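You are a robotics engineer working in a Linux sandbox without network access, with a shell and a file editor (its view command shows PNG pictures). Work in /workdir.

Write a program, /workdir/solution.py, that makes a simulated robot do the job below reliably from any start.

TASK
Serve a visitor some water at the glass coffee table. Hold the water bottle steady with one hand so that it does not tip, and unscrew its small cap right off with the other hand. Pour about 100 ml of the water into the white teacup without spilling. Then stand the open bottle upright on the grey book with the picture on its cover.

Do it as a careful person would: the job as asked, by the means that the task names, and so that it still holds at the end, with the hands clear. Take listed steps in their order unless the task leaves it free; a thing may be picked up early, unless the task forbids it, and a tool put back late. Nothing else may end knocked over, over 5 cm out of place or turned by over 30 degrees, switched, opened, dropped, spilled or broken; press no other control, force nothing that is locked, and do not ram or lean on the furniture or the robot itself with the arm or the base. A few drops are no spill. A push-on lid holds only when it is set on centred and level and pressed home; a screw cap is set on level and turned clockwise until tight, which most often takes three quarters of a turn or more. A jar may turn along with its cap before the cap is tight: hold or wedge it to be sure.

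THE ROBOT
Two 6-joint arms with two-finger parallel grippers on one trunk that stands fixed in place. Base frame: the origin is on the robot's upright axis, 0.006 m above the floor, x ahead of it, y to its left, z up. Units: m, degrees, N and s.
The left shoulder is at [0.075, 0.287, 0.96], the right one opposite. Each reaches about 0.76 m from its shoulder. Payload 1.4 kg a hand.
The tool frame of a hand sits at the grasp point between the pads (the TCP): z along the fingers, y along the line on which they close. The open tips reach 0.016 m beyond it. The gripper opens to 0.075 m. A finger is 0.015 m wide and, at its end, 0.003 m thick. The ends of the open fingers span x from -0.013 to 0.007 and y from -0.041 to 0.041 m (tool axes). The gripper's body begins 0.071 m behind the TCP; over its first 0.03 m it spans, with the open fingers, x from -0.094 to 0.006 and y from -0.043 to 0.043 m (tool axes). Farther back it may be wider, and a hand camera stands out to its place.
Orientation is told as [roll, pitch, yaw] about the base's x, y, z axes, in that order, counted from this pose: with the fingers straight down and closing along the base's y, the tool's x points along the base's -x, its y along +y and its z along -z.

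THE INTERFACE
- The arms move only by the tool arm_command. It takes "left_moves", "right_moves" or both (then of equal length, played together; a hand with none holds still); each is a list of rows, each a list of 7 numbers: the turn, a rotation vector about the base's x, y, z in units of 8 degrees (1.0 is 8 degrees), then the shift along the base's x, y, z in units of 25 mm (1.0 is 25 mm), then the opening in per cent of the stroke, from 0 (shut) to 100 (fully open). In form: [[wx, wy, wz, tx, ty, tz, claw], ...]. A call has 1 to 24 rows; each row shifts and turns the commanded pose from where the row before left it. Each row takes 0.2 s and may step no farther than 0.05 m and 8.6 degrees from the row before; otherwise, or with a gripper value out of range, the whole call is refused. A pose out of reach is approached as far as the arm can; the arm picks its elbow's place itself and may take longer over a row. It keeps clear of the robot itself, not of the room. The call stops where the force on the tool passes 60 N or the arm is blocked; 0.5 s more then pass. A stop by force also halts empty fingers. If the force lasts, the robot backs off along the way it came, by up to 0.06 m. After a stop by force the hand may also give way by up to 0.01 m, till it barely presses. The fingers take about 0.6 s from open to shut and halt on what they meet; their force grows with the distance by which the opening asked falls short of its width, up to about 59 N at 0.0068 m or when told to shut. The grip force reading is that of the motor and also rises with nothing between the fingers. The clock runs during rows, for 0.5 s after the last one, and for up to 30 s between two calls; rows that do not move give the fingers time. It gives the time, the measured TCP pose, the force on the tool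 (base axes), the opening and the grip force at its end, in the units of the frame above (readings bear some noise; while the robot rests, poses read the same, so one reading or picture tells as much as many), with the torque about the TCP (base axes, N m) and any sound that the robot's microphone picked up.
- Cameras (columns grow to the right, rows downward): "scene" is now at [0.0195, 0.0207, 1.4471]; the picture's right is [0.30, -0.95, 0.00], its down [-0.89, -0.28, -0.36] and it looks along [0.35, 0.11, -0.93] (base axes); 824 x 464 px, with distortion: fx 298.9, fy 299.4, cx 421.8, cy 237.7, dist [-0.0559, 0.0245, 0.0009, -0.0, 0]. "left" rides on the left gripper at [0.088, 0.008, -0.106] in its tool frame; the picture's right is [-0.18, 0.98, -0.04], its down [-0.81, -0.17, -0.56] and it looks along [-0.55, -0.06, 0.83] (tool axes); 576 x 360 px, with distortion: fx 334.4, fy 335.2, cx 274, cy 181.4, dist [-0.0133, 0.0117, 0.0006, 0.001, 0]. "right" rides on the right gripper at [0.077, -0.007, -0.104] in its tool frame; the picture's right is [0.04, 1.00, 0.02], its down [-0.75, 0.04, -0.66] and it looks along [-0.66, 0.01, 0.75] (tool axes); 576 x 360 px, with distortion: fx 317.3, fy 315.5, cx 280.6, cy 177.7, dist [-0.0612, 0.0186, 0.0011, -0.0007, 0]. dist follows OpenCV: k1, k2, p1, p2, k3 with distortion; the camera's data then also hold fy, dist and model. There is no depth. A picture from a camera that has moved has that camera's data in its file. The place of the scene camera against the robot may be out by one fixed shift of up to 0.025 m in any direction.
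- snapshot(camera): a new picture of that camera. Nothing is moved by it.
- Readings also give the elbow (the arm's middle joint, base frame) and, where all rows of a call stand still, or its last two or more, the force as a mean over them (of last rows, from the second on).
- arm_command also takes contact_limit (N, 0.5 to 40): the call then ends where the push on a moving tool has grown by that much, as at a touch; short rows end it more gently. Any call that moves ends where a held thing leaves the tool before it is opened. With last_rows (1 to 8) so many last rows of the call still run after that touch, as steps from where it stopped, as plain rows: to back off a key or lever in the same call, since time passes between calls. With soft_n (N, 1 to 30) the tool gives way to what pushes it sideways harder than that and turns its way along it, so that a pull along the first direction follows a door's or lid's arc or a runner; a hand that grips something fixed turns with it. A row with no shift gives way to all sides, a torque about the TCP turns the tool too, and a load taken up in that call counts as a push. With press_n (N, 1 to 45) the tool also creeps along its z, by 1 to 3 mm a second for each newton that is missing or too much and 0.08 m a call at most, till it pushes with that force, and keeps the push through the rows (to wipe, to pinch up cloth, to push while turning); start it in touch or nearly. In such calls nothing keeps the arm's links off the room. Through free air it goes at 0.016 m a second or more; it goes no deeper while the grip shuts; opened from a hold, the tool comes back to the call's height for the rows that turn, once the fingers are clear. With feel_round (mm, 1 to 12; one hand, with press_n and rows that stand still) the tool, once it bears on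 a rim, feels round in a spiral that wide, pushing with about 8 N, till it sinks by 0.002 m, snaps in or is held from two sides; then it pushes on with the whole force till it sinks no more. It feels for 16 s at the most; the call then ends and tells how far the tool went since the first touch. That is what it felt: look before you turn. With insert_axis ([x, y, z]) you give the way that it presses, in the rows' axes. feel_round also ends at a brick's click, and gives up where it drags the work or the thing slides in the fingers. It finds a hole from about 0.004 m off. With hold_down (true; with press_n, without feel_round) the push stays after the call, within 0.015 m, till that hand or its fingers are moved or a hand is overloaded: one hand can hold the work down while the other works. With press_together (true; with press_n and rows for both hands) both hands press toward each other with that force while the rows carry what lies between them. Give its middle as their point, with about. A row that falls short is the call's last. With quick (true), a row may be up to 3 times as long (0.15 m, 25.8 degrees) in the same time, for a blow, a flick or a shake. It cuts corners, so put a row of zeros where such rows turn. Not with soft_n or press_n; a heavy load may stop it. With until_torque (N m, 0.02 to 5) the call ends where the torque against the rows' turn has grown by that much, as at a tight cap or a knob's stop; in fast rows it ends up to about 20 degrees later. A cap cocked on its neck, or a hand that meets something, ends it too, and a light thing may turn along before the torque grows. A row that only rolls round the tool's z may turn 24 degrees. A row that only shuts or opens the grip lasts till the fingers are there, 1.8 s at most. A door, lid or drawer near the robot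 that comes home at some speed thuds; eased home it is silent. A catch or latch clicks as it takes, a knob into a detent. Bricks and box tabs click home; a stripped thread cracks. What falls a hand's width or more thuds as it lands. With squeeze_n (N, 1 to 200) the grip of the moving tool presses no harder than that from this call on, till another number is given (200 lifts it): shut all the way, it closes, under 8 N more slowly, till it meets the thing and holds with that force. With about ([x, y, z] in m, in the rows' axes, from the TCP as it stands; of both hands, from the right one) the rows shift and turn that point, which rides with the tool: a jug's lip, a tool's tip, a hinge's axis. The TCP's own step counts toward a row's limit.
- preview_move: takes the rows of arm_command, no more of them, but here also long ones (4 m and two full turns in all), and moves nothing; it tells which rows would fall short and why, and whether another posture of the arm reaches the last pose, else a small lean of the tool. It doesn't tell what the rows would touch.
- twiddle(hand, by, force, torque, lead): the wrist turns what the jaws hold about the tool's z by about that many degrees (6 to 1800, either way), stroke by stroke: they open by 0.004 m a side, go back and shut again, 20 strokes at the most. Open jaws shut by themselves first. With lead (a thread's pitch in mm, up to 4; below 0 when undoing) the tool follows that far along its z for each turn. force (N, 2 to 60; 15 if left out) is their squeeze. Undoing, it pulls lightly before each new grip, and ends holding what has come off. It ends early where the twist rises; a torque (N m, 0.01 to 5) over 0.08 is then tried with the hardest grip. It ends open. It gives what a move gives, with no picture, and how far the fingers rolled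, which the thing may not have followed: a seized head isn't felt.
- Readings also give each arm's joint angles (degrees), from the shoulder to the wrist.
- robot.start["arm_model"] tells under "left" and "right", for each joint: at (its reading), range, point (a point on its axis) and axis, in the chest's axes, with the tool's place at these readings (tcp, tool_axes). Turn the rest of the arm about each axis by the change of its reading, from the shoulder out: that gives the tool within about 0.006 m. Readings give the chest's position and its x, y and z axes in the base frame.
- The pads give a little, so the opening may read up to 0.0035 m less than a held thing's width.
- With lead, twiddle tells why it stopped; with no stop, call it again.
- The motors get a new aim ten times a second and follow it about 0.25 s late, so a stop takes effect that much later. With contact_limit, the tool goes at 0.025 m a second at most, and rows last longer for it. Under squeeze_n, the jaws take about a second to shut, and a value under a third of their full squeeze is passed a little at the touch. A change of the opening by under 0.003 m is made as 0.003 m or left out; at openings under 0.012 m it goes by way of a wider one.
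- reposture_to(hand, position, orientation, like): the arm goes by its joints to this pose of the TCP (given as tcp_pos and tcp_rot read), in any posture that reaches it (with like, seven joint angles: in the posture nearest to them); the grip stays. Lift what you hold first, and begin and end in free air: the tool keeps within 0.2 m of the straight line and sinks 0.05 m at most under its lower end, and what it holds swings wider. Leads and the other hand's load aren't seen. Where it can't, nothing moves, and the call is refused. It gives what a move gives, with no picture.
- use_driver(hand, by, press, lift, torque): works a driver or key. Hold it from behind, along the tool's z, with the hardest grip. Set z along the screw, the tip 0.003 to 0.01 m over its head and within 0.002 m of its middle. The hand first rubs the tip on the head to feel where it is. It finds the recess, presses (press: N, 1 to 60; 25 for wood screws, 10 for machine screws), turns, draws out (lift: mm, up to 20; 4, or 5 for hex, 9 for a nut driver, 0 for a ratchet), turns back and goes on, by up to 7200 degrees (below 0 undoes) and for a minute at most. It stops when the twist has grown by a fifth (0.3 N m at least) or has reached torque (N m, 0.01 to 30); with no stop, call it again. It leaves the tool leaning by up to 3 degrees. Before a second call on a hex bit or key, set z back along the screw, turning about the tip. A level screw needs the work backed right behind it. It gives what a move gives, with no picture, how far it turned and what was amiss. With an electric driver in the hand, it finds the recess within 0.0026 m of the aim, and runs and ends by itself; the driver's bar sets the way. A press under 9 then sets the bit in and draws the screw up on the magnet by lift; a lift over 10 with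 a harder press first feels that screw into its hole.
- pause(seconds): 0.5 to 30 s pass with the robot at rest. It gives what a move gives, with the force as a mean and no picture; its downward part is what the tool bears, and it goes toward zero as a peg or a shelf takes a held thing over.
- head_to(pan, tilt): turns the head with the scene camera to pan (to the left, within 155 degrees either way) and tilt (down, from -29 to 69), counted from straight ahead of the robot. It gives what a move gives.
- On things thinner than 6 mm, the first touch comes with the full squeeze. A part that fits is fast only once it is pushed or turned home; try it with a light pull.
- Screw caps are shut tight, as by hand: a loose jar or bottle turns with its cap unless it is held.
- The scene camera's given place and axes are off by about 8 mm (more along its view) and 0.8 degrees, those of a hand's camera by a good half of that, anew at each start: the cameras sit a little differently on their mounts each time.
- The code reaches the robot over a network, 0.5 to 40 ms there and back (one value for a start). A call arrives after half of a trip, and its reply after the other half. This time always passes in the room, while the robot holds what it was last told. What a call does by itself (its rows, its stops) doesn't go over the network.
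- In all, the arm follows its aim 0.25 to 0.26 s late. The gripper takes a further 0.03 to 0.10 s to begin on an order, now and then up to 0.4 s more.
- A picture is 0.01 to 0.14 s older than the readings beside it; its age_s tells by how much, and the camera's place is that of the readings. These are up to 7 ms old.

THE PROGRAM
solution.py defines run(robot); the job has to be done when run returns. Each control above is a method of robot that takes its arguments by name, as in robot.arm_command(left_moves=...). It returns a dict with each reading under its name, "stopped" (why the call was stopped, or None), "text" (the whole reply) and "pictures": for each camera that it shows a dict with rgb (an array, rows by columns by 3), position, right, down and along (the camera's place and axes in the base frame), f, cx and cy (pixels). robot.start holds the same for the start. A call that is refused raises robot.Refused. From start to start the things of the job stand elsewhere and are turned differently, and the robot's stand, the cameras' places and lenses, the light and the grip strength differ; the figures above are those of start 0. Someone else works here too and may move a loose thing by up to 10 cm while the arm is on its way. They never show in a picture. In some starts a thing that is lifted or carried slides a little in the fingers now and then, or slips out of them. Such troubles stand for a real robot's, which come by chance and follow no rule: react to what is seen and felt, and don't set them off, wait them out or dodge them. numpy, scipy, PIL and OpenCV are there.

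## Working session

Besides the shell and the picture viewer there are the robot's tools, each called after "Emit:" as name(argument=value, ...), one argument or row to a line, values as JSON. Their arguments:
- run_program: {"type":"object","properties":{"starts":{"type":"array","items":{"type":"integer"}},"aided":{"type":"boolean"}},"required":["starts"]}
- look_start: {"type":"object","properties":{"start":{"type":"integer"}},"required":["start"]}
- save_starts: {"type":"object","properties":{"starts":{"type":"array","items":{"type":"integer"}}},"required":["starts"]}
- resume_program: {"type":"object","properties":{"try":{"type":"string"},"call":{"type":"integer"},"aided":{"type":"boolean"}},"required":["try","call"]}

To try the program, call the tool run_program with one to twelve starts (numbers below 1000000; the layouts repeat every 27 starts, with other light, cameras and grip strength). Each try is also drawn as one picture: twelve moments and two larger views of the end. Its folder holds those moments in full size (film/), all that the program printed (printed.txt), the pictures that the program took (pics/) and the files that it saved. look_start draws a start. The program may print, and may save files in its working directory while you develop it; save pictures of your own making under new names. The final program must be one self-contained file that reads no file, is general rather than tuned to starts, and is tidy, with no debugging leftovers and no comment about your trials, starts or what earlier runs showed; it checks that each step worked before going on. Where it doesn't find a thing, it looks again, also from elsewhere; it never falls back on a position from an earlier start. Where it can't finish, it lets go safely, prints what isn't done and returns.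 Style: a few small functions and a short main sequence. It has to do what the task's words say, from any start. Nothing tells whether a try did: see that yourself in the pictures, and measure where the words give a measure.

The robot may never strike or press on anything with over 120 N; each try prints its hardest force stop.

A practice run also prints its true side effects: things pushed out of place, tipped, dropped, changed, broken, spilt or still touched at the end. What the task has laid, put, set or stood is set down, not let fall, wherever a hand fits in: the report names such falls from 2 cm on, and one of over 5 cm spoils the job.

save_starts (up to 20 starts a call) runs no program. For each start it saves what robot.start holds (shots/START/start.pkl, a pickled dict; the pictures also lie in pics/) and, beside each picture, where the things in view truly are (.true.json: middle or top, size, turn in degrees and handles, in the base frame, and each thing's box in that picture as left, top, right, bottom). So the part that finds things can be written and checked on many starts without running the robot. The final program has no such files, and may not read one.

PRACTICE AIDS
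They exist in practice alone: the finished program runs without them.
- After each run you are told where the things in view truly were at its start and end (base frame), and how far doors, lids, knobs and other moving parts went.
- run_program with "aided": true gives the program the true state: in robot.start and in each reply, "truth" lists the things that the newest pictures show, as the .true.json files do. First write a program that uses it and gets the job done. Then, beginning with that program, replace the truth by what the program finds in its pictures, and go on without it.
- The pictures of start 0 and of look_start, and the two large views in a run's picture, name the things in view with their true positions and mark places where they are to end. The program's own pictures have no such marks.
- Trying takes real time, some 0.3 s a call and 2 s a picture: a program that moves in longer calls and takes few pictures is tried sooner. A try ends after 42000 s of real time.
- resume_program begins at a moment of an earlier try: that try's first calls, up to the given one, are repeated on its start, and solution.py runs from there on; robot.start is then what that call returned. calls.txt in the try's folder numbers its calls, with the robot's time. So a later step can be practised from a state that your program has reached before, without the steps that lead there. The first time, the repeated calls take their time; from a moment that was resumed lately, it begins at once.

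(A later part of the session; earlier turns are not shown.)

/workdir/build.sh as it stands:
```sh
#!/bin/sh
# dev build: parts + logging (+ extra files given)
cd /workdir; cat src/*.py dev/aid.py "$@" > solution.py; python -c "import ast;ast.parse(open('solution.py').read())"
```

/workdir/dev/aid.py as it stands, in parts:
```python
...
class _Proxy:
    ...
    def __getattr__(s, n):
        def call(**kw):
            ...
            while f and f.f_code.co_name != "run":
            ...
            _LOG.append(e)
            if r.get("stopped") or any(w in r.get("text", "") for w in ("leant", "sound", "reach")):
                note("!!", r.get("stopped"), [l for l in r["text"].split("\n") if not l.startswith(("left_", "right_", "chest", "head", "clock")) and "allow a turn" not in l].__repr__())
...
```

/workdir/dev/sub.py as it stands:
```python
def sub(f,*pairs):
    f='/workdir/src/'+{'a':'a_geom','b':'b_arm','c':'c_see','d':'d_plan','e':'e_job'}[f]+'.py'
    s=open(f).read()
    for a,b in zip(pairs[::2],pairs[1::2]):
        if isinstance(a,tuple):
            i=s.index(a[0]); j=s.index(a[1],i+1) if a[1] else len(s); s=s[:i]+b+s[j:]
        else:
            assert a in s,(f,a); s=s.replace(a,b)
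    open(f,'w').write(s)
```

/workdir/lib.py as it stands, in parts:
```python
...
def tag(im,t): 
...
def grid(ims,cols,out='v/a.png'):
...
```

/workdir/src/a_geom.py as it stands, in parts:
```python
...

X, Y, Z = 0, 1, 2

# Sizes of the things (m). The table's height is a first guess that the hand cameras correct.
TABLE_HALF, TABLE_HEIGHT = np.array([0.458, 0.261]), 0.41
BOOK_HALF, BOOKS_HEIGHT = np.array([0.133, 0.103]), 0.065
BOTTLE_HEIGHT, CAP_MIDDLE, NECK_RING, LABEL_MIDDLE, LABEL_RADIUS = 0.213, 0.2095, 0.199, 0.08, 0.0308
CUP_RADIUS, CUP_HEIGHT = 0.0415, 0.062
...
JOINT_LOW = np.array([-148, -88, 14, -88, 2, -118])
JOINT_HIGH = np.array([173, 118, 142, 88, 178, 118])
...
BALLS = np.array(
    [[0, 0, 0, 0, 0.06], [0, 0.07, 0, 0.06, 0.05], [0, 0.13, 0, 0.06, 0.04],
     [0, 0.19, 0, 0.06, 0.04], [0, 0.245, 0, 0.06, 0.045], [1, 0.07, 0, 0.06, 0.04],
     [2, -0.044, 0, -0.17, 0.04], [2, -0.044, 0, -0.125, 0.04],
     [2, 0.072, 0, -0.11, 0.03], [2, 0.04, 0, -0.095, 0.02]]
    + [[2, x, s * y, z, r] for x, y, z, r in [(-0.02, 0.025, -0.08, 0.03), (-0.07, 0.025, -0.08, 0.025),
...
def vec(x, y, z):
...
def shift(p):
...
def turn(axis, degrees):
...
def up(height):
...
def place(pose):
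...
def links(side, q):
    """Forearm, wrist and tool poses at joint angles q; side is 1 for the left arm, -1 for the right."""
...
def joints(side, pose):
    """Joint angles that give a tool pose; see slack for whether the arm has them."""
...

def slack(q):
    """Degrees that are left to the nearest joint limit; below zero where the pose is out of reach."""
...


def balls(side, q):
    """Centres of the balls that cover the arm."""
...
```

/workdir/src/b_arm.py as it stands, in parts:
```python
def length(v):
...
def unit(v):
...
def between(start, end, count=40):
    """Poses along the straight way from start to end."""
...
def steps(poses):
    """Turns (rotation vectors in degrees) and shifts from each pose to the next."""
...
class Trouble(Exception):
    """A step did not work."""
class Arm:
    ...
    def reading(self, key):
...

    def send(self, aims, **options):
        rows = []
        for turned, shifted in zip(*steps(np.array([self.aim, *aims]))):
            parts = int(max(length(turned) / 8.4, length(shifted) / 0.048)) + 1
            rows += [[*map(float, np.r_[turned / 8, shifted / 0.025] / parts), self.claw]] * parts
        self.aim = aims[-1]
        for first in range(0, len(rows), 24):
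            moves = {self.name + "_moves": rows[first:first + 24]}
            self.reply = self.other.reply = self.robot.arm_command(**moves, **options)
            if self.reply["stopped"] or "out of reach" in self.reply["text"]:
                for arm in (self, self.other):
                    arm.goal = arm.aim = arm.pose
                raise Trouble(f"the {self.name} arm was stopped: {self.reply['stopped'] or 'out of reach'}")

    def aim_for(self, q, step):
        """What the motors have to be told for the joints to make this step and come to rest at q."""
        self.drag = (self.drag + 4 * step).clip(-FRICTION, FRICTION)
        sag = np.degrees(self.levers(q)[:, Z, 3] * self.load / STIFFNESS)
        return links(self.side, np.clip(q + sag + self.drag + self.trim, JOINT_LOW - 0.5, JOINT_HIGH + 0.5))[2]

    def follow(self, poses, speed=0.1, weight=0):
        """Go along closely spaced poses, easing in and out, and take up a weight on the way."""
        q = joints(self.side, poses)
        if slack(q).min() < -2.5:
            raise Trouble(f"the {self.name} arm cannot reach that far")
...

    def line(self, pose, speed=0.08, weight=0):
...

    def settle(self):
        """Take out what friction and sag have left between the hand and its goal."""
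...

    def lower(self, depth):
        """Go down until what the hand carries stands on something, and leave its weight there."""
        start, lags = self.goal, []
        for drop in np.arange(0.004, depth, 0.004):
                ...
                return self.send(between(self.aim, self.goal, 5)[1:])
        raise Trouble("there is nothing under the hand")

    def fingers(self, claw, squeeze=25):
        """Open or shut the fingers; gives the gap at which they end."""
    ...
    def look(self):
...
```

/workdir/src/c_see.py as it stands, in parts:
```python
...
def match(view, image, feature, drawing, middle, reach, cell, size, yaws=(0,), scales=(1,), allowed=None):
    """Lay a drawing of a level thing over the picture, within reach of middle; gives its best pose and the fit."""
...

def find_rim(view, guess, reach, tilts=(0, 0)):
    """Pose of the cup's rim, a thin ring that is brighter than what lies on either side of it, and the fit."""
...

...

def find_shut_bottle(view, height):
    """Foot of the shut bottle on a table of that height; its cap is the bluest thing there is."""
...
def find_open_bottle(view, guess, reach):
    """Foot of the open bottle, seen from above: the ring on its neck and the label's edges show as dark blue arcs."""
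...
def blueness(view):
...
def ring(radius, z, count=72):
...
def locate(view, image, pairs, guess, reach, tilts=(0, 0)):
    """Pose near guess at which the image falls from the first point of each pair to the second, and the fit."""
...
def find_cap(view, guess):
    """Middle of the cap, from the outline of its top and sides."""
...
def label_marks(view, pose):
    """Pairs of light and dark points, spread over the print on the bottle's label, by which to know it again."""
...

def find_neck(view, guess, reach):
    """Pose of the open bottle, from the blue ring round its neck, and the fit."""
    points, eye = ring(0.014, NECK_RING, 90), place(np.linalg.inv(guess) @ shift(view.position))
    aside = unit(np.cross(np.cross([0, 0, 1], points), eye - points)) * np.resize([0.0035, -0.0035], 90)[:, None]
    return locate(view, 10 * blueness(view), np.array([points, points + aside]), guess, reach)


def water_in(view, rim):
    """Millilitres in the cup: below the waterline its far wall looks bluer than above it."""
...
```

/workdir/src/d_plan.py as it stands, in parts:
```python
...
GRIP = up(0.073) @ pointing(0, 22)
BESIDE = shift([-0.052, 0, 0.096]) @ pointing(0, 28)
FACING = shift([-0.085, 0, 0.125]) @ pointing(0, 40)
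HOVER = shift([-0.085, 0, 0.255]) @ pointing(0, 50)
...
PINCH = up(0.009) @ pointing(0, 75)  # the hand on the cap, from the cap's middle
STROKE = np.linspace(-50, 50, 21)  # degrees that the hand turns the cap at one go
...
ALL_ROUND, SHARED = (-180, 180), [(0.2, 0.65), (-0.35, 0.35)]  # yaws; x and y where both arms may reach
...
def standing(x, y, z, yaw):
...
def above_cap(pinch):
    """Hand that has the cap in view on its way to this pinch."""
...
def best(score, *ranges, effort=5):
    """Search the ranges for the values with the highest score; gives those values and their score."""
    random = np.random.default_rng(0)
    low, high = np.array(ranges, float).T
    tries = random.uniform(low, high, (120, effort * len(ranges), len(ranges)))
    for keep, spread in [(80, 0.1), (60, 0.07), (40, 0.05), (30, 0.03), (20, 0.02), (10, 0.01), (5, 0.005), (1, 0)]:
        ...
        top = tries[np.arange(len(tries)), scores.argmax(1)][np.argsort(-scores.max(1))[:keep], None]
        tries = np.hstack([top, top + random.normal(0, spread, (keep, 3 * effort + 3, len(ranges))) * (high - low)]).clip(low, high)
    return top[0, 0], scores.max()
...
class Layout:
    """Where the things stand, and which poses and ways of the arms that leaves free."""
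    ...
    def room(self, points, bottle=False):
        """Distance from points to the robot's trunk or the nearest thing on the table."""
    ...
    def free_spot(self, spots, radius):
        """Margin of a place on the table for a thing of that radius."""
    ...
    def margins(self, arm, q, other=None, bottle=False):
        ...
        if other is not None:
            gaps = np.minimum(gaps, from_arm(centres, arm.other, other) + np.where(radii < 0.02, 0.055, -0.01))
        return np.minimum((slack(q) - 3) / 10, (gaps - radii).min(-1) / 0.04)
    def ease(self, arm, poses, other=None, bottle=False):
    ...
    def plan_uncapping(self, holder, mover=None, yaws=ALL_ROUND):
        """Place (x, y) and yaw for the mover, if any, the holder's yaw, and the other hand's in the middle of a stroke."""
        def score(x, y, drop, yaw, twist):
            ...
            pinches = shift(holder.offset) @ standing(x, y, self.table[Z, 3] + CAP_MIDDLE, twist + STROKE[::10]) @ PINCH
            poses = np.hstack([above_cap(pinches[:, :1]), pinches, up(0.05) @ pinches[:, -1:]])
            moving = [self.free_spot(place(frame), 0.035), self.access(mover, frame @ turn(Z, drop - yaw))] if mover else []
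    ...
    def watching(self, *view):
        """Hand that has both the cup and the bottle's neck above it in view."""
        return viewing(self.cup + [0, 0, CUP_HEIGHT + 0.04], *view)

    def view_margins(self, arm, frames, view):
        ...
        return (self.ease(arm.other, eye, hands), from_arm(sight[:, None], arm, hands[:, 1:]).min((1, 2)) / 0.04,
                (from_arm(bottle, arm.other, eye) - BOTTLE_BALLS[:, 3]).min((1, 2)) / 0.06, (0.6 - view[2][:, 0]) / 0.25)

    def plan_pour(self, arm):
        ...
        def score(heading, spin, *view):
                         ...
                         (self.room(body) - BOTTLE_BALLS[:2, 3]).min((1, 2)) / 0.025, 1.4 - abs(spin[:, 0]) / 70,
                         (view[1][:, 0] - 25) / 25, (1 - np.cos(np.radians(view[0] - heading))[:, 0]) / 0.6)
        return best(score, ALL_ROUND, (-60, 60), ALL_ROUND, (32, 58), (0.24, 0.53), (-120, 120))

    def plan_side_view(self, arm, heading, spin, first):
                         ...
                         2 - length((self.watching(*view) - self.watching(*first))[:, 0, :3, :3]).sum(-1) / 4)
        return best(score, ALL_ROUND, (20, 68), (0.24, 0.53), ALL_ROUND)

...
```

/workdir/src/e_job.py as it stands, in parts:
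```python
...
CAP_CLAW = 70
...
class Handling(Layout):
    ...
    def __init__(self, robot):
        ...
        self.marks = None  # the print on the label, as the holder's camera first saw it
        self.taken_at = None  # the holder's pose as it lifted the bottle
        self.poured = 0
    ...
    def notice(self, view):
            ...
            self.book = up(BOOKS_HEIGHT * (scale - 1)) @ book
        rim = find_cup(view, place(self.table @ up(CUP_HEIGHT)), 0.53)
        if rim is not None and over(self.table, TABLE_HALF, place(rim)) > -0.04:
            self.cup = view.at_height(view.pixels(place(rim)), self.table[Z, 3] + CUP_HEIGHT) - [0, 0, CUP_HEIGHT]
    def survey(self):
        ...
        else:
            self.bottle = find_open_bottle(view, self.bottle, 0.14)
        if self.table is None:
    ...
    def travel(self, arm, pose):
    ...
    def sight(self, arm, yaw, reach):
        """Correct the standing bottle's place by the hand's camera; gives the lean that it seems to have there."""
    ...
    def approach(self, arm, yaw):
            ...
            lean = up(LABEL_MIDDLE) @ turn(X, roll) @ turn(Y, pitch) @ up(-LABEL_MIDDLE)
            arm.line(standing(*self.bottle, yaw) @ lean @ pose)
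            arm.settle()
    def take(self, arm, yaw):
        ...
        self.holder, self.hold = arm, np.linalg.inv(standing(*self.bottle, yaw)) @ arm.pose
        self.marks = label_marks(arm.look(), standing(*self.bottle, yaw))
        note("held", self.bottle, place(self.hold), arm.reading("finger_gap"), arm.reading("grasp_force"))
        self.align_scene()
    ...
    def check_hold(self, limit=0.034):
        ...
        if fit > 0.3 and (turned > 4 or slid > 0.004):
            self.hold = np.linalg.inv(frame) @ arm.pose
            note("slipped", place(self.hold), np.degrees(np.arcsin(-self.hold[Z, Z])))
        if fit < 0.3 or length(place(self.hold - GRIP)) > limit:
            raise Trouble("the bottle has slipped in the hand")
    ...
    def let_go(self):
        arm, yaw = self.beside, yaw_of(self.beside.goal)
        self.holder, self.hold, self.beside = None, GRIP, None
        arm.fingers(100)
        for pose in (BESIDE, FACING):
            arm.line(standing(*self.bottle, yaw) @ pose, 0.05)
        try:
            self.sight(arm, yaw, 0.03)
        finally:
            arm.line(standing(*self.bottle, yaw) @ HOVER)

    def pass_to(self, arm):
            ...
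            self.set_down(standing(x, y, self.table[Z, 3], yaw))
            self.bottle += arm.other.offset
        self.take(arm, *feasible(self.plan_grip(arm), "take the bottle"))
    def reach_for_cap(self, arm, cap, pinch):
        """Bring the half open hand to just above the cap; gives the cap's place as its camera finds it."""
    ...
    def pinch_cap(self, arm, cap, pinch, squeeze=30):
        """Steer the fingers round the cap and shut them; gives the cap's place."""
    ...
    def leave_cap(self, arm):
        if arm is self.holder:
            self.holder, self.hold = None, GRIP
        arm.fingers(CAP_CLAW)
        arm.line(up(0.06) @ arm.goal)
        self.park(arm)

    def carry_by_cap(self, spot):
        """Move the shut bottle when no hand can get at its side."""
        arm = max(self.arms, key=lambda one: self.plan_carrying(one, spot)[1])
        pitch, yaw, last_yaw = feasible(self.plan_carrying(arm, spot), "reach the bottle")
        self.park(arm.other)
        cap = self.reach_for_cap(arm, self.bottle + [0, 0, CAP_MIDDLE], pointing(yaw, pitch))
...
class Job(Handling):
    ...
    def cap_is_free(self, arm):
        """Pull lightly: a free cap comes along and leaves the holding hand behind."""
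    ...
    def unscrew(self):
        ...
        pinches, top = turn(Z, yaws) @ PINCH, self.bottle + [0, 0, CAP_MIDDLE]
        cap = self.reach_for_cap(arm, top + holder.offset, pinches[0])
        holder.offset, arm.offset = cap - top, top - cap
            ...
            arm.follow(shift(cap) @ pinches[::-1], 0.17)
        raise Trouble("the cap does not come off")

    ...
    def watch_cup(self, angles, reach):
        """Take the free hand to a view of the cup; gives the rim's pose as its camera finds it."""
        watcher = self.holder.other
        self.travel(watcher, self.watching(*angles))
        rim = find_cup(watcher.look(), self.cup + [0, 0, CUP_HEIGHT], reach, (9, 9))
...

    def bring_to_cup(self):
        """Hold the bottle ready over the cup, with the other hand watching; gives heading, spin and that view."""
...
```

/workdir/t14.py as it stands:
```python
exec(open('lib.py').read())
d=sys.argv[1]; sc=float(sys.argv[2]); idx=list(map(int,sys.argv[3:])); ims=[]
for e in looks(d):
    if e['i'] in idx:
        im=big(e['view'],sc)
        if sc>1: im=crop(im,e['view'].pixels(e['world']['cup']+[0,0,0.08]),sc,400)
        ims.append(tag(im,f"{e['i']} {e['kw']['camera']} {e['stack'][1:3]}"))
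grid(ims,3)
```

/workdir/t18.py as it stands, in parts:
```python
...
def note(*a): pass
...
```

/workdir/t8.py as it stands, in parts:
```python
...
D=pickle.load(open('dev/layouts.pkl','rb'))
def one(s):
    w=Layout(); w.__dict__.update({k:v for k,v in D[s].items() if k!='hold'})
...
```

View /workdir/v/a.png

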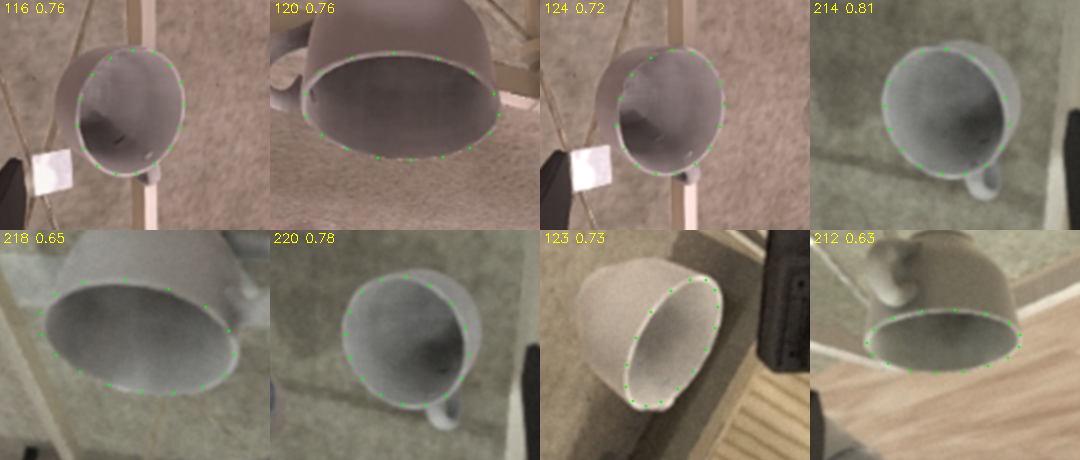

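```bash
cd /workdir && python - <<'E'
exec(open('/workdir/dev/sub.py').read())
sub('a',('def slack(q):','def balls('),'''def upper_limits(q):
    """Highest joint angles; swung inward, the upper arm meets the shoulder plate before its joint's end."""
    return JOINT_HIGH - np.eye(6)[1] * 1.2 * (q[..., :1] - 47).clip(0)


def slack(q):
    """Degrees that are left to the nearest joint limit; below zero where the pose is out of reach."""
    low, high = q - JOINT_LOW, upper_limits(q) - q
    low[..., 2] *= abs(low[..., 2]) / 160  # the last degrees of a stretched elbow add little reach
    return np.minimum(low * [1, 1, 1, 0.7, 0.5, 1], high * [1, 2, 1, 1, 0.5, 1]).min(-1)


''',
'X, Y, Z = 0, 1, 2\n','X, Y, Z = 0, 1, 2\nRANDOM = np.random.default_rng(0)\n')
sub('b',('    def send(','    def aim_for'),'''    def send(self, aims, **options):
        """Give the motors these aims, one after the other."""
        poses = [self.aim]
        for aim, turned, shifted in zip(aims, *steps(np.array([self.aim, *aims]))):
            poses += list(between(poses[-1], aim, int(max(length(turned) / 8.4, length(shifted) / 0.048)) + 2)[1:])
        for first in range(0, len(poses) - 1, 24):
            turns, shifts = steps(np.array(poses[first:first + 25]))
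            moves = {self.name + "_moves": np.c_[turns / 8, shifts / 0.025, [self.claw] * len(turns)].tolist()}
            if not options and "fall short" in self.robot.preview_move(**moves)["text"]:
                self.goal = self.pose
                raise Trouble(f"the {self.name} arm would not get there")
            self.reply = self.other.reply = self.robot.arm_command(**moves, **options)
            self.aim = poses[first + len(turns)]
            if self.reply["stopped"] or "out of reach" in self.reply["text"]:
                for arm in [self, self.other] if self.reply["stopped"] else [self]:
                    arm.goal = arm.aim = arm.pose
                raise Trouble(f"the {self.name} arm was stopped: {self.reply['stopped'] or 'out of reach'}")

''',
'''        return links(self.side, np.clip(q + sag + self.drag + self.trim, JOINT_LOW - 0.5, JOINT_HIGH + 0.5))[2]''',
'''        q = q + sag + self.drag + self.trim
        return links(self.side, q.clip(JOINT_LOW + 0.3, upper_limits(q) - 0.3))[2]''',
'if slack(q).min() < -2.5:','if slack(q).min() < min(0, slack(q[0])) - 2.5:',
('        start, lags = self.goal, []','        raise Trouble("there is nothing'),'''        drops, lags = np.arange(0, depth, 0.004), []
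        q = joints(self.side, up(-drops) @ self.goal)
        for drop, angles, step in zip(drops[1:], q[1:], np.diff(q, axis=0)):
            self.goal = links(self.side, angles)[2]
            self.send([self.aim_for(angles, step)] * 2)
            lags.append(self.pose[Z, 3] + drop)
            if lags[-1] - min(lags[-5:]) > 0.007 and len(lags) > 3:
                self.goal, self.load, self.drag, self.trim = self.pose, 0, 0, 0
                return self.send(between(self.aim, self.aim_for(joints(self.side, self.goal), 0 * step), 5)[1:])
''',
'    def settle(self):','''    def raised(self, pose):
        """The pose, or one a little higher where the arm does not reach so low."""
        poses = up(np.linspace(0, 0.025, 11)) @ pose
        return poses[np.argmax(slack(joints(self.side, poses)) > 1)]

    def settle(self):''')
sub('c',('def find_rim','def find_shut_bottle'),'''def along_ring(view, pose, points, widths):
    """Pairs of points on a level ring and beside it, as the camera sees it; widths above zero lead outward."""
    eye = place(np.linalg.inv(pose) @ shift(view.position))
    ways = unit(np.cross(np.cross([0, 0, 1], points), eye - points))
    return np.array([points, points + ways * np.resize(widths, len(points))[:, None]])


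def find_rim(view, guess, reach, tilts=(0, 0)):
    """Pose of the cup's rim, a thin ring that is brighter than what lies on either side of it, and the fit."""
    width = max(0.002, 1.5 * length(place(guess) - view.position) / view.lens[0, 0])
    pairs = along_ring(view, guess, ring(CUP_RADIUS, 0, 145), np.array([-1, 1, -1, 1, -1]) * width)
    return locate(view, 12 * ndimage.gaussian_filter(view.light, 0.6), pairs, guess, reach, tilts)


def find_cup(view, middle, reach, tilt=0):
    """Pose of the cup's rim within reach of middle, and the fit; the likeliest bright rings are tried in turn."""
    tried, found = [], []
    for _ in range(3):
        pose, scale, _ = match(view, view.light, ridges,
                               lambda u, v: 0.4 * np.exp(-((np.hypot(u, v) - CUP_RADIUS) / 0.004) ** 2),
                               middle, reach, 0.0025, 0.06, scales=(0.9, 0.95, 1, 1.05, 1.1),
                               allowed=lambda points: np.all([length(points - one) > 0.02 for one in tried], 0))
        tried.append(place(pose))
        rim = find_rim(view, shift(view.position + (place(pose) - view.position) / scale), 0.02, [tilt] * 2)[0]
        found.append(find_rim(view, rim, 0.005, [tilt / 3] * 2))
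        note("rim fit", round(found[-1][1], 2), place(rim))
        if found[-1][1] > 0.72:
            break
    return max(found, key=lambda one: one[1])


''',
('def find_neck','def water_in'),'''def find_neck(view, guess, reach):
    """Pose of the open bottle, from the blue ring round its neck, and the fit."""
    pairs = along_ring(view, guess, ring(0.014, NECK_RING, 90), [0.0035, -0.0035])
    return locate(view, 10 * blueness(view), pairs, guess, reach)


''',
'    random = np.random.default_rng(0)\n','','random.uniform','RANDOM.uniform')
sub('d','    random = np.random.default_rng(0)\n','','random.uniform','RANDOM.uniform','random.normal','RANDOM.normal',
'np.where(radii < 0.02, 0.055, -0.01)','np.where(radii < 0.02, 0.055, -0.018)',
'poses = np.hstack([above_cap(pinches[:, :1]), pinches, up(0.05) @ pinches[:, -1:]])',
'poses = np.hstack([pinches, up(0.025) @ pinches, above_cap(pinches[:, -1:])])',
'CUP_HEIGHT + 0.04], *view)','CUP_HEIGHT + 0.05], *view)',
"/ 0.06, (0.6 - view[2][:, 0]) / 0.25)","/ 0.06,\n                (0.6 - view[2][:, 0]) / 0.25, 1.2 - abs(view[3][:, 0]) / 220)",
"(view[1][:, 0] - 25) / 25, (1 - np.cos(np.radians(view[0] - heading))[:, 0]) / 0.6)",
"(view[1][:, 0] - 25) / 25, 1.7 - abs(np.cos(np.radians(view[0] - heading))[:, 0] + 0.15) * 1.2)",
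'ALL_ROUND, (20, 68), (0.24, 0.53), ALL_ROUND)','ALL_ROUND, (30, 68), (0.26, 0.53), ALL_ROUND)',
'(32, 58), (0.24, 0.53)','(32, 58), (0.26, 0.53)')
sub('e','''        rim = find_cup(view, place(self.table @ up(CUP_HEIGHT)), 0.53)
        if rim is not None and over''','''        rim, fit = find_cup(view, place(self.table @ up(CUP_HEIGHT)), 0.53)
        if fit > 0.68 and over''',
'find_open_bottle(view, self.bottle, 0.14)','find_open_bottle(view, self.bottle, 0.14)',
'arm.line(standing(*self.bottle, yaw) @ lean @ pose)','arm.line(arm.raised(standing(*self.bottle, yaw) @ lean @ pose))',
'''        self.marks = label_marks(arm.look(), standing(*self.bottle, yaw))
''','''        self.marks, self.slid = label_marks(arm.look(), standing(*self.bottle, yaw)), 0
''',
'''        self.taken_at = None''','''        self.slid = 0  # how far the bottle has slid in the hand since then
        self.taken_at = None''',
'''            self.hold = np.linalg.inv(frame) @ arm.pose
''','''            self.hold, self.slid = np.linalg.inv(frame) @ arm.pose, self.slid + slid
''',
'length(place(self.hold - GRIP)) > limit','self.slid > limit',
'''        self.holder, self.hold, self.beside = None, GRIP, None
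        arm.fingers(100)
        for pose in (BESIDE, FACING):
            arm.line(standing(*self.bottle, yaw) @ pose, 0.05)
        try:
            self.sight(arm, yaw, 0.03)
        finally:
            arm.line(standing(*self.bottle, yaw) @ HOVER)
''','''        self.holder, self.hold = None, GRIP
        arm.fingers(100)
        try:
            for pose in (BESIDE, FACING):
                arm.line(standing(*self.bottle, yaw) @ pose, 0.05)
            self.sight(arm, yaw, 0.03)
        finally:
            arm.line(standing(*self.bottle, yaw) @ HOVER)
            self.beside = None
''',
'self.bottle += arm.other.offset','self.bottle[:2] += arm.other.offset[:2]',
('        cap = self.reach_for_cap(arm, top + holder.offset','        raise Trouble("the cap does not come off")'),
'''        end = self.reach_for_cap(arm, top + holder.offset, pinches[-1])
        holder.offset, arm.offset = end - top, top - end
        back = shift(end + [0, 0, 0.025]) @ pinches[::-1]
        for stroke in range(12):
            arm.follow(np.r_[[arm.goal], back], 0.17)
            start = self.pinch_cap(arm, find_cap(arm.look(), end), pinches[0], 30 if stroke < 5 else 50)
            drift = np.linspace(start - end, 0, len(STROKE))  # as the hand turns, its readings err another way
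            arm.follow(shift(end + drift) @ pinches, 0.15)
            note("stroke", arm.reading("finger_gap"), drift[0], place(arm.pose - arm.goal))
            self.cap_in_hand = self.cap_is_free(arm)
            if self.cap_in_hand:
                return arm.line(up(0.03) @ arm.goal)
            arm.fingers(CAP_CLAW)
            end = find_cap(arm.look(), end)
            back = (shift(end + drift) @ pinches)[::-1]
''',
('        watcher = self.holder.other\n        self.travel(watcher, self.watching','    def bring_to_cup'),
'''        watcher, top = self.holder.other, self.cup + [0, 0, CUP_HEIGHT]
        self.travel(watcher, self.watching(*angles))
        rim, fit = find_cup(watcher.look(), top, reach, 9)
        if fit < 0.58:
            raise Trouble("the cup is not where it was")
        centred = shift((place(rim) - top).clip(-0.025, 0.025)) @ watcher.goal
        if self.ease(watcher, centred[None], self.holder.goal, True) > 0.3:
            watcher.line(centred)
        return find_rim(watcher.look(), rim, 0.012, (3, 3))[0]

''')
E
sed -i "s/^def one(s):/def note(*a): pass\ndef one(s):/" t8.py; ./build.sh; timeout 560 python t8.py 1 2 3 6 9 13 14 17 23 24
```

```text
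 1 grip[ 0.9 -0.8] ho0.7 |L inpl -2.1 unc 0.4 rest 1.0 pour 1.0 side 1.0 book 0.5 |R inpl -0.7 unc 0.5 rest 0.8 pour -9.3 side 0.0 book 0.9
 2 grip[-12.3  -1. ] ho0.2 |L inpl -11.8 unc 0.1 rest 1.1 pour 1.0 side 1.0 book -16.8 carry 0.05 |R inpl -10.8 unc -0.2 rest -0.3 pour 1.0 side 1.1 book 0.5 carry 0.07
 3 grip[ 0.9 -9.3] ho0.7 |L inpl -8.3 unc 0.5 rest 1.1 pour 0.9 side 0.8 book 0.6 |R inpl -8.9 unc 0.6 rest 1.1 pour -11.9 side 0.0 book 0.9
 6 grip[  0.2 -10.1] ho0.1 |L inpl -8.9 unc 0.1 rest 0.7 pour 0.9 side 0.9 book 0.9 carry 1.06 |R inpl -9.7 unc 0.0 rest 1.1 pour -13.1 side 0.0 book 0.9 carry 1.07
 9 grip[0.3 0.9] ho0.5 |L inpl 0.3 unc 0.3 rest 1.0 pour 1.0 side 1.1 book -10.3 |R inpl -0.7 unc 0.4 rest 0.6 pour 1.0 side 1.1 book 0.9
13 grip[ 0.9 -3. ] ho0.6 |L inpl -4.3 unc 0.2 rest 0.7 pour 0.9 side 1.0 book 0.5 |R inpl -2.9 unc 0.6 rest 0.9 pour -10.7 side 0.0 book 0.9
14 grip[-9.6  0.6] ho0.6 |L inpl -9.0 unc 0.5 rest 1.1 pour 1.0 side 1.0 book -12.2 |R inpl -8.0 unc 0.5 rest 0.3 pour 1.0 side 1.1 book 0.9
17 grip[-1.7  0.9] ho0.1 |L inpl -1.6 unc 0.1 rest 1.1 pour -8.3 side 0.0 book 0.8 |R inpl -3.2 unc 0.4 rest 0.2 pour 0.9 side 0.9 book 0.9
23 grip[-6.8  0.9] ho0.2 |L inpl -6.4 unc 0.0 rest 1.1 pour 1.0 side 1.1 book -12.2 |R inpl -4.8 unc 0.1 rest -0.3 pour 1.0 side 1.0 book 0.9
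24 grip[-8.7  0.1] ho0.7 |L inpl -8.4 unc 0.5 rest 0.7 pour 0.2 side 1.0 book -9.0 carry 1.05 |R inpl -6.7 unc 0.4 rest 0.8 pour -7.3 side 0.0 book 0.9 carry 1.05
```

```bash
cd /workdir && cat > t19.py <<'E'
exec(open('/workdir/t8.py').read().split('def one')[0])
N='elb f1 f2 f3 J4 J5m J6a J6b cam stalk bl bl bu bu fm fm tip tip'.split()
ims=[]
for s,a in [(2,L),(6,L),(23,L),(23,R),(13,L),(17,R)]:
    w=Layout(); w.__dict__.update({k:v for k,v in D[s].items() if k!='hold'})
    (x,y,_,yaw,tw),sc=w.plan_uncapping(a,a); z=w.table[2,3]; f=standing(x,y,z,yaw)
    q=joints(a.side,f@np.array([HOVER,FACING,BESIDE,GRIP])); qo=joints(-a.side,shift(a.offset)@standing(x,y,z+CAP_MIDDLE,tw+STROKE[::10])@PINCH)
    rm=w.room(balls(a.side,q))-BALLS[:,4]; dd=length(balls(-a.side,qo)[:,:,None]-balls(a.side,q[-1]))-BALLS[:,4,None]-BALLS[:,4]; dd[:,14:]=1
    print(s,a.name,round(sc,2),np.round([x,y,yaw,tw],2),'spot',w.free_spot(vec(x,y,z)[None],.035).round(2),'slack',slack(q).round(),q[-1].round(),'room',round(rm.min()*1e3),N[rm.argmin()%18],'| other',slack(qo).round(),[(round(d.min()*1e3),N[d.argmin()//18],N[d.argmin()%18]) for d in dd])
    im=np.full((330,330,3),40,np.uint8); P=lambda p:(int(165-p[1]*240),int(260-p[0]*300*.8))
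    for pose,h,c in[(w.table,TABLE_HALF,(200,200,200)),(w.book,BOOK_HALF,(0,200,200)),(w.book,BOOK_HALF+.055,(0,90,90))]:
        cv2.polylines(im,[np.array([P(place(pose@shift([u*h[0],v*h[1],0]))) for u,v in[(1,1),(1,-1),(-1,-1),(-1,1)]])],True,c)
    cv2.circle(im,P(w.cup),11,(255,255,255)); cv2.circle(im,P(w.bottle),8,(255,100,0)); cv2.circle(im,P((x,y)),8,(255,100,0),-1)
    for B,c in[(balls(a.side,q[-1]),(0,255,0)),(balls(-a.side,qo[1]),(0,0,255))]:
        for b,r in zip(B,BALLS[:,4]): cv2.circle(im,P(b),int(r*240),c)
    ims.append(tag(im,f"{s}{a.name}"))
grid(ims,3)
E
python t19.py
```

```text
2 L 0.08 [  0.27  -0.09 -91.17  58.88] spot 0.53 slack [10. 19.  9.  7.] [ 51. 110.  85. -77.  53. -18.] room 8 cam | other [16. 15. 17.] [(30, 'J5m', 'f1'), (31, 'J5m', 'f1'), (30, 'J5m', 'f1')]
6 L 0.11 [  0.41  -0.11 -71.57  56.08] spot 0.17 slack [30. 26. 17.  6.] [ 42. 115.  60. -60.  63. -12.] room 16 tip | other [41. 41. 37.] [(41, 'bl', 'J5m'), (41, 'bu', 'J5m'), (41, 'bu', 'J5m')]
23 L 0.05 [  0.34  -0.09 -70.19  71.74] spot 0.17 slack [12. 13.  5.  7.] [ 48. 112.  79. -78.  70.  -8.] room 7 cam | other [30. 30. 34.] [(41, 'bl', 'J5m'), (37, 'bu', 'J5m'), (38, 'bu', 'J5m')]
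23 R 0.11 [  0.39  -0.08  79.46 -45.68] spot 0.16 slack [13. 21. 16. 16.] [ 15. 107.  89. -62.  33. -38.] room 30 tip | other [6. 8. 6.] [(26, 'J5m', 'f1'), (26, 'J5m', 'f1'), (25, 'J5m', 'f1')]
13 L 0.25 [  0.39  -0.1  -83.49  84.95] spot 0.3 slack [30. 27. 23. 11.] [ 40. 113.  62. -56.  51. -19.] room 22 tip | other [39. 38. 14.] [(43, 'bu', 'J5m'), (39, 'bu', 'J5m'), (37, 'bu', 'J5m')]
17 R 0.35 [  0.41  -0.06  79.71 -54.69] spot 0.44 slack [17. 21. 16. 16.] [ 17. 105.  88. -61.  35. -36.] room 42 tip | other [ 7. 10.  8.] [(36, 'bu', 'f2'), (38, 'J5m', 'f1'), (37, 'J5m', 'f1')]
```

View /workdir/v/a.png

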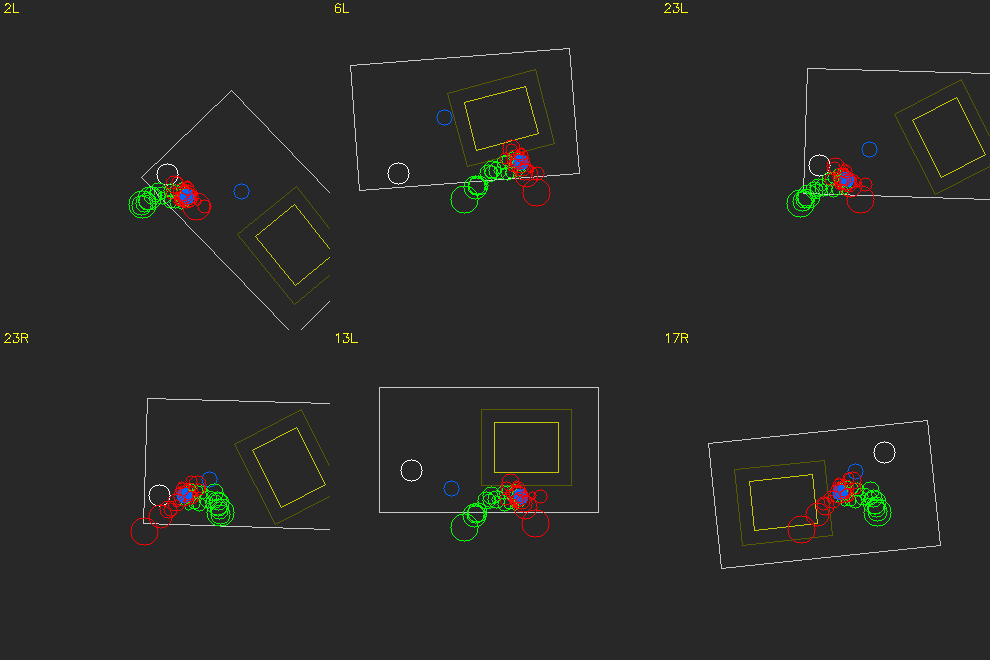

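Emit:
run_program(
  starts=[17,6,24,13,15,23],
  aided=true,
)

```text
start 17: the program ran to its end; ended at 369 s after 402 calls; force stops 0; side effects: none; picture: runs/028_start17/film.png
truly, at the start (base frame, m): water bottle middle [0.492, -0.127, 0.522], turned -42.0 degrees; teacup middle [0.561, -0.246, 0.447], turned 170.0 degrees; grey design book middle [0.364, 0.173, 0.466], turned 96.0 degrees; lid middle [0.492, -0.127, 0.626], turned -42.0 degrees; grey design book cover middle [0.362, 0.173, 0.476], turned to -0.0 degrees (shut 0.0, open 175.0); black photo book cover middle [0.357, 0.182, 0.453], turned to -0.0 degrees (shut 0.0, open 175.0); black photo book middle [0.355, 0.182, 0.435], turned -83.0 degrees; glass coffee table middle [0.397, 0.003, 0.214], turned 96.0 degrees
truly, at the end (base frame, m): water bottle middle [0.362, 0.18, 0.584], turned 67.0 degrees; teacup middle [0.561, -0.246, 0.447], turned 170.0 degrees; grey design book middle [0.364, 0.173, 0.466], turned 96.0 degrees
truly, parts that move: grey design book cover turns from 0 (shut) to 175 (open) degrees: -0 at the start, -0 to -0 on the way, -0 at the end; black photo book cover turns from 0 (shut) to 175 (open) degrees: -0 at the start, -0 to -0 on the way, -0 at the end
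The cup holds about 98 ml. All done.

start 6: the program ran to its end; ended at 381 s after 397 calls; force stops 0; side effects: none; picture: runs/028_start6/film.png
truly, at the start (base frame, m): water bottle middle [0.592, 0.211, 0.51], turned 51.0 degrees; teacup middle [0.356, 0.413, 0.434], turned 108.0 degrees; grey design book middle [0.591, -0.026, 0.459], turned 105.0 degrees; lid middle [0.592, 0.211, 0.613], turned 51.0 degrees
truly, at the end (base frame, m): water bottle middle [0.587, -0.022, 0.578], turned 73.0 degrees; teacup middle [0.356, 0.413, 0.434], turned 108.0 degrees; grey design book middle [0.591, -0.026, 0.459], turned 105.0 degrees
truly, parts that move: grey design book cover turns from 0 (shut) to 175 (open) degrees: -0 at the start, -0 to -0 on the way, -0 at the end; black photo book cover turns from 0 (shut) to 175 (open) degrees: -0 at the start, -0 to -0 on the way, -0 at the end
The cup holds about 104 ml. All done.

start 24: the program ran to its end; ended at 410 s after 444 calls; force stops 0; side effects: none; picture: runs/028_start24/film.png
truly, at the start (base frame, m): water bottle middle [0.597, -0.136, 0.515], turned -134.0 degrees; teacup middle [0.626, 0.117, 0.44], turned -49.0 degrees; grey design book middle [0.654, -0.378, 0.463], turned -95.0 degrees; lid middle [0.597, -0.136, 0.619], turned -134.0 degrees; grey design book cover middle [0.656, -0.378, 0.474], turned to -0.0 degrees (shut 0.0, open 175.0); black photo book cover middle [0.637, -0.392, 0.449], turned to -0.0 degrees (shut 0.0, open 175.0); black photo book middle [0.635, -0.392, 0.43], turned -95.0 degrees
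truly, at the end (base frame, m): water bottle middle [0.535, -0.006, 0.515], turned -107.0 degrees; teacup middle [0.626, 0.117, 0.44], turned -49.0 degrees; grey design book middle [0.654, -0.378, 0.463], turned -95.0 degrees
truly, parts that move: grey design book cover turns from 0 (shut) to 175 (open) degrees: -0 at the start, -0 to -0 on the way, -0 at the end; black photo book cover turns from 0 (shut) to 175 (open) degrees: -0 at the start, -0 to -0 on the way, -0 at the end
Trouble while standing the bottle on the book: the bottle does not stand where it should
Trouble while standing the bottle on the book: there is no way to take the bottle
Trouble while standing the bottle on the book: there is no way to take the bottle
Trouble while standing the bottle on the book: there is no way to take the bottle
Trouble while standing the bottle on the book: there is no way to take the bottle
Trouble while standing the bottle on the book: there is no way to take the bottle
Trouble while standing the bottle on the book: there is no way to take the bottle
Trouble while standing the bottle on the book: there is no way to take the bottle
The cup holds about 97 ml. Not done: standing the bottle on the book

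start 13: the program ran to its end; ended at 377 s after 416 calls; force stops 0; side effects: spilled 6 ml or g; something was spilt; picture: runs/028_start13/film.png
truly, at the start (base frame, m): water bottle middle [0.421, 0.181, 0.515], turned 129.0 degrees; teacup middle [0.507, 0.339, 0.44], turned -35.0 degrees; grey design book middle [0.594, -0.131, 0.461], turned 90.0 degrees; lid middle [0.421, 0.181, 0.619], turned 129.0 degrees; grey design book cover middle [0.593, -0.131, 0.471], turned to -0.0 degrees (shut 0.0, open 175.0)
truly, at the end (base frame, m): water bottle middle [0.566, -0.095, 0.579], turned 31.0 degrees; teacup middle [0.507, 0.339, 0.44], turned -35.0 degrees; grey design book middle [0.594, -0.131, 0.461], turned 90.0 degrees
truly, parts that move: grey design book cover turns from 0 (shut) to 175 (open) degrees: -0 at the start, -0 to -0 on the way, -0 at the end; black photo book cover turns from 0 (shut) to 175 (open) degrees: -0 at the start, -0 to -0 on the way, -0 at the end
The cup holds about 101 ml. All done.

start 15: the program ran to its end; ended at 430 s after 463 calls; force stops 0; side effects: none; picture: runs/028_start15/film.png
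truly, at the start (base frame, m): water bottle middle [0.577, -0.043, 0.517], turned -126.0 degrees; teacup middle [0.525, 0.261, 0.442], turned 76.0 degrees; grey design book middle [0.694, -0.282, 0.465], turned -37.0 degrees; lid middle [0.577, -0.043, 0.621], turned -126.0 degrees
truly, at the end (base frame, m): water bottle middle [0.676, -0.279, 0.584], turned -149.0 degrees; teacup middle [0.525, 0.261, 0.442], turned 76.0 degrees; grey design book middle [0.694, -0.282, 0.465], turned -37.0 degrees
truly, parts that move: grey design book cover turns from 0 (shut) to 175 (open) degrees: -0 at the start, -0 to -0 on the way, -0 at the end; black photo book cover turns from 0 (shut) to 175 (open) degrees: -0 at the start, -0 to -0 on the way, -0 at the end
The cup holds about 101 ml. All done.

start 23: the program ran to its end; ended at 441 s after 475 calls; force stops 0; side effects: none; picture: runs/028_start23/film.png
truly, at the start (base frame, m): water bottle middle [0.461, -0.185, 0.511], turned 121.0 degrees; teacup middle [0.405, 0.029, 0.436], turned 22.0 degrees; grey design book middle [0.511, -0.515, 0.459], turned -153.0 degrees; lid middle [0.461, -0.185, 0.615], turned 121.0 degrees; grey design book cover middle [0.512, -0.516, 0.47], turned to -0.0 degrees (shut 0.0, open 175.0)
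truly, at the end (base frame, m): water bottle middle [0.51, -0.549, 0.578], turned 65.0 degrees; teacup middle [0.405, 0.029, 0.436], turned 22.0 degrees; grey design book middle [0.511, -0.515, 0.459], turned -153.0 degrees
truly, parts that move: grey design book cover turns from 0 (shut) to 175 (open) degrees: -0 at the start, -0 to -0 on the way, -0 at the end; black photo book cover turns from 0 (shut) to 175 (open) degrees: -0 at the start, -0 to -0 on the way, -0 at the end
The cup holds about 104 ml. All done.
```

```bash
cd /workdir; awk '/pass the bottle/{f=1} f' runs/028_start24/notes.txt | grep -v "rim fit" | head -18 | cut -c1-130; python t15.py 028_start{13,17,6,24,15,23}; python dev/twist.py runs/028_*; python dev/slip.py runs/028_*
```

```text
363 plan pass the bottle from hand to hand 0.8704 [  0.515   -0.0055 -34.3231   9.0742]
364 !! None ['every row is in reach']
366 hold 0.77 [3.2] [0.6]
367 !! None ['every row is in reach']
369 !! None ['every row is in reach']
371 !! None ['every row is in reach']
373 !! None ['every row is in reach']
375 !! None ['every row is in reach']
377 !! None ['every row is in reach']
379 !! None ['every row is in reach']
381 !! None ['every row is in reach']
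383 !! None ['every row is in reach']
385 !! None ['every row is in reach']
387 !! None ['every row is in reach']
389 hold 0.77 [3.5] [1.1]
389 set down [ 0.5236 -0.0088  0.4234] [ 0.0085 -0.0033  0.0023] 1.7162
391 !! None ['every row is in reach']
393 !! None ['every row is in reach']
028_start13 t57 along -7 aside -10 up 117 (belief 115) | t71 along -3 aside -10 up 75 (belief 72) | t79 along -4 aside -11 up 55 (belief 50) | t81 along -3 aside -10 up 57 (belief 52)
028_start17 t55 along -8 aside 14 up 96 (belief 90) | t68 along -4 aside 4 up 62 (belief 57) | t81 along -6 aside 4 up 36 (belief 30) | t83 along -4 aside 3 up 36 (belief 31)
028_start6 t61 along -9 aside -3 up 97 (belief 93) | t72 along -10 aside -1 up 60 (belief 57) | t80 along -11 aside -2 up 34 (belief 31) | t81 along -11 aside -3 up 31 (belief 27)
028_start24 t56 along -9 aside -2 up 101 (belief 106) | t70 along -4 aside 3 up 58 (belief 61) | t78 along -6 aside -1 up 33 (belief 36) | t80 along -6 aside -1 up 34 (belief 36)
028_start15 t59 along -8 aside 3 up 101 (belief 103) | t71 along -10 aside 3 up 64 (belief 66) | t83 along -10 aside -0 up 32 (belief 32) | t85 along -12 aside 3 up 33 (belief 33)
028_start23 t55 along -10 aside 5 up 113 (belief 119) | t70 along -12 aside 5 up 64 (belief 72) | t82 along -12 aside 4 up 43 (belief 53) | t84 along -12 aside 6 up 44 (belief 54)
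028_start13 tilt 2 P[0,0] S[-2,-4] o[2,-2] P[0,0] S[-1,-3] o[1,3] P[0,0] S[-2,0]
028_start15 tilt 2 P[0,0] S[4,-2] o[2,-3] P[-1,0] S[3,2] o[0,-1] P[0,0] S[1,2]
028_start17 tilt 4 P[0,0] S[-8,0] o[1,0] P[1,1] S[-6,-3] o[1,0] P[0,-1] S[0,-1]
028_start23 tilt 2 P[0,0] S[6,-2] o[3,-2] P[0,-1] S[2,-1] o[2,-2] P[0,0] S[1,1]
028_start24 tilt 5 P[0,0] S[-3,-9] o[1,3] P[2,0] S[-4,-5] o[1,4] P[0,0] S[0,-2]
028_start6 tilt 4 P[0,0] S[4,9] o[0,-4] P[-1,1] S[4,7] o[1,-5] P[0,0] S[5,2]
028_start13 |lift@51 39@54-62:t8[-11,11,-15,4] 41@62-66:t9[-14,0,3,3] down@72 |lift@204 202@206-213:t15[7,-13,1,-2] 204@213-218:t36[7,-8,18,2] 215@218-233:t57[-5,2,4,0] 360@312-314:t58[6,-2,-3,0] 366@318-320:t36[4,0,-6,0] 374@320-340:t6[-4,8,-17,-5] 376@340-343:t0[-4,11,-3,0] down@357
028_start15 |lift@50 down@69 |lift@208 198@210-217:t36[4,-10,6,-1] 354@316-334:t6[-5,8,-6,0] down@347 |lift@389 down@412
028_start17 |lift@53 39@55-64:t2[-6,3,4,1] down@76 |lift@204 down@349
028_start23 |lift@50 down@70 |lift@210 189@212-219:t28[2,-17,1,1] 191@219-222:t33[0,0,11,-1] 353@316-319:t55[-5,4,3,0] 366@326-340:t1[-1,13,-7,-3] down@352 |lift@394 440@406-414:t3[7,-3,-5,2] down@425
028_start24 |lift@49 down@66 |lift@205 199@208-213:t35[5,-11,7,2] 365@311-326:t4[-3,14,-5,1] down@337
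028_start6 |lift@48 30@50-56:t7[0,0,-2,14] 32@56-59:t1[2,2,-1,-13] down@69 |lift@206 down@362
```

```bash
cd /workdir && awk '/plan pour/{f=1} f' runs/028_start13/notes.txt | grep "plan\|tilt\|aimed\|calm\|hold" | cut -c1-100 | paste -sd'|'; grep "held" runs/028_start13/notes.txt
```

```text
195 plan pour into the cup 0.9302 [-24.4884  -5.5826 101.2574  48.9026   0.3753 -65.1332]|200 hold 0.63 [0.7] [0.7]|205 hold 0.49 [2.1] [3.2]|215 plan look from the side 0.9997 [45.8599 30.      0.3577  5.316 ]|229 aimed [-0.014  -0.0023  0.0187]|232 tilt 58 0|235 tilt 59 0|238 tilt 60 0|241 tilt 61 0|244 tilt 62 0|247 tilt 63 0|250 tilt 64 0|253 tilt 65 0|256 tilt 66 0|259 tilt 67 0|262 tilt 68 0|265 tilt 69 0|268 tilt 70 0|271 tilt 71 0|274 tilt 72 0|277 tilt 73 0|280 tilt 74 4.0781|283 tilt 75 4.0781|286 tilt 76 9.3712|289 tilt 76 11.0374|292 tilt 76.4 21.588|295 tilt 76.4 21.588|298 tilt 76.8 21.588|301 tilt 77.2 30.3927|304 tilt 77.2 30.3927|307 tilt 77.6 31.0982|310 tilt 78.0 36.5061|313 tilt 78.0 41.1112|316 tilt 78.0 42.709|319 tilt 78.4 46.099|322 tilt 78.8 46.099|325 tilt 79.2 46.425|328 tilt 79.6 55.1975|331 tilt 79.6 61.4391|334 tilt 79.6 69.5765|337 tilt 79.6 72.226|340 tilt 80.0 77.6836|343 tilt 80.0 78.4195|346 tilt 80.4 81.0017|349 tilt 80.8 83.5511|352 tilt 81.2 86.6812|355 tilt 81.6 92.3842|358 tilt 81.6 100.2716|362 calm 101.4032|371 hold 0.48 [2.1] [3.2]|372 plan reach the book 0.6093 [  0.0468   0.0237 -39.4236]|377 plan reach the book 0.556 [  0.0531   0.0251 -41.2837]|380 hold 0.35 [2.2] [4.6]|403 hold 0.39 [0.7] [0.7]
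31 held [0.4098 0.1654 0.4125] [0.0014 0.     0.073 ] 0.0619 23.2
82 held [ 0.381  -0.1156  0.4314] [0.0011 0.     0.0716] 0.0615 24.3
```

```bash
cd /workdir && sed -i 's/for w in ("leant", "sound", "reach"))/for w in ("leant", "sound", "out of reach", "short"))/' dev/aid.py && sed -i '/every row is in reach/d' runs/028_*/notes.txt && awk '/pass the bottle/{f=1} f' runs/028_start24/notes.txt | grep -v "rim fit" | head -14 | cut -c1-130; python t14.py runs/028_start13 2 232 280 292 316 358 362
```

```text
363 plan pass the bottle from hand to hand 0.8704 [  0.515   -0.0055 -34.3231   9.0742]
366 hold 0.77 [3.2] [0.6]
389 hold 0.77 [3.5] [1.1]
389 set down [ 0.5236 -0.0088  0.4234] [ 0.0085 -0.0033  0.0023] 1.7162
395 label fit 0.5 [ 9.7  1.8 -2.3] [-2.8  0.3]
397 plan take the bottle 0.9287 [23.1483]
407 book 0.5155 [0.7508 0.109  0.4862]
410 label fit 0.56 [-17.    0.8  13.6] [0.4 3.1]
413 label fit 0.59 [ 7.5  0.5 -0.9] [0.6 2.2]
418 label fit 0.41 [-2.1 -1.7  0.1] [-1.1 -0.8]
418 TROUBLE standing the bottle on the book the bottle does not stand where it should
424 label fit 0.57 [-5.5 -0.6 -0.7] [0.2 5. ]
432 open bottle 0.5578 [0.01  0.006 0.   ]
432 book 0.8679 [ 0.6548 -0.389   0.4862]
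```

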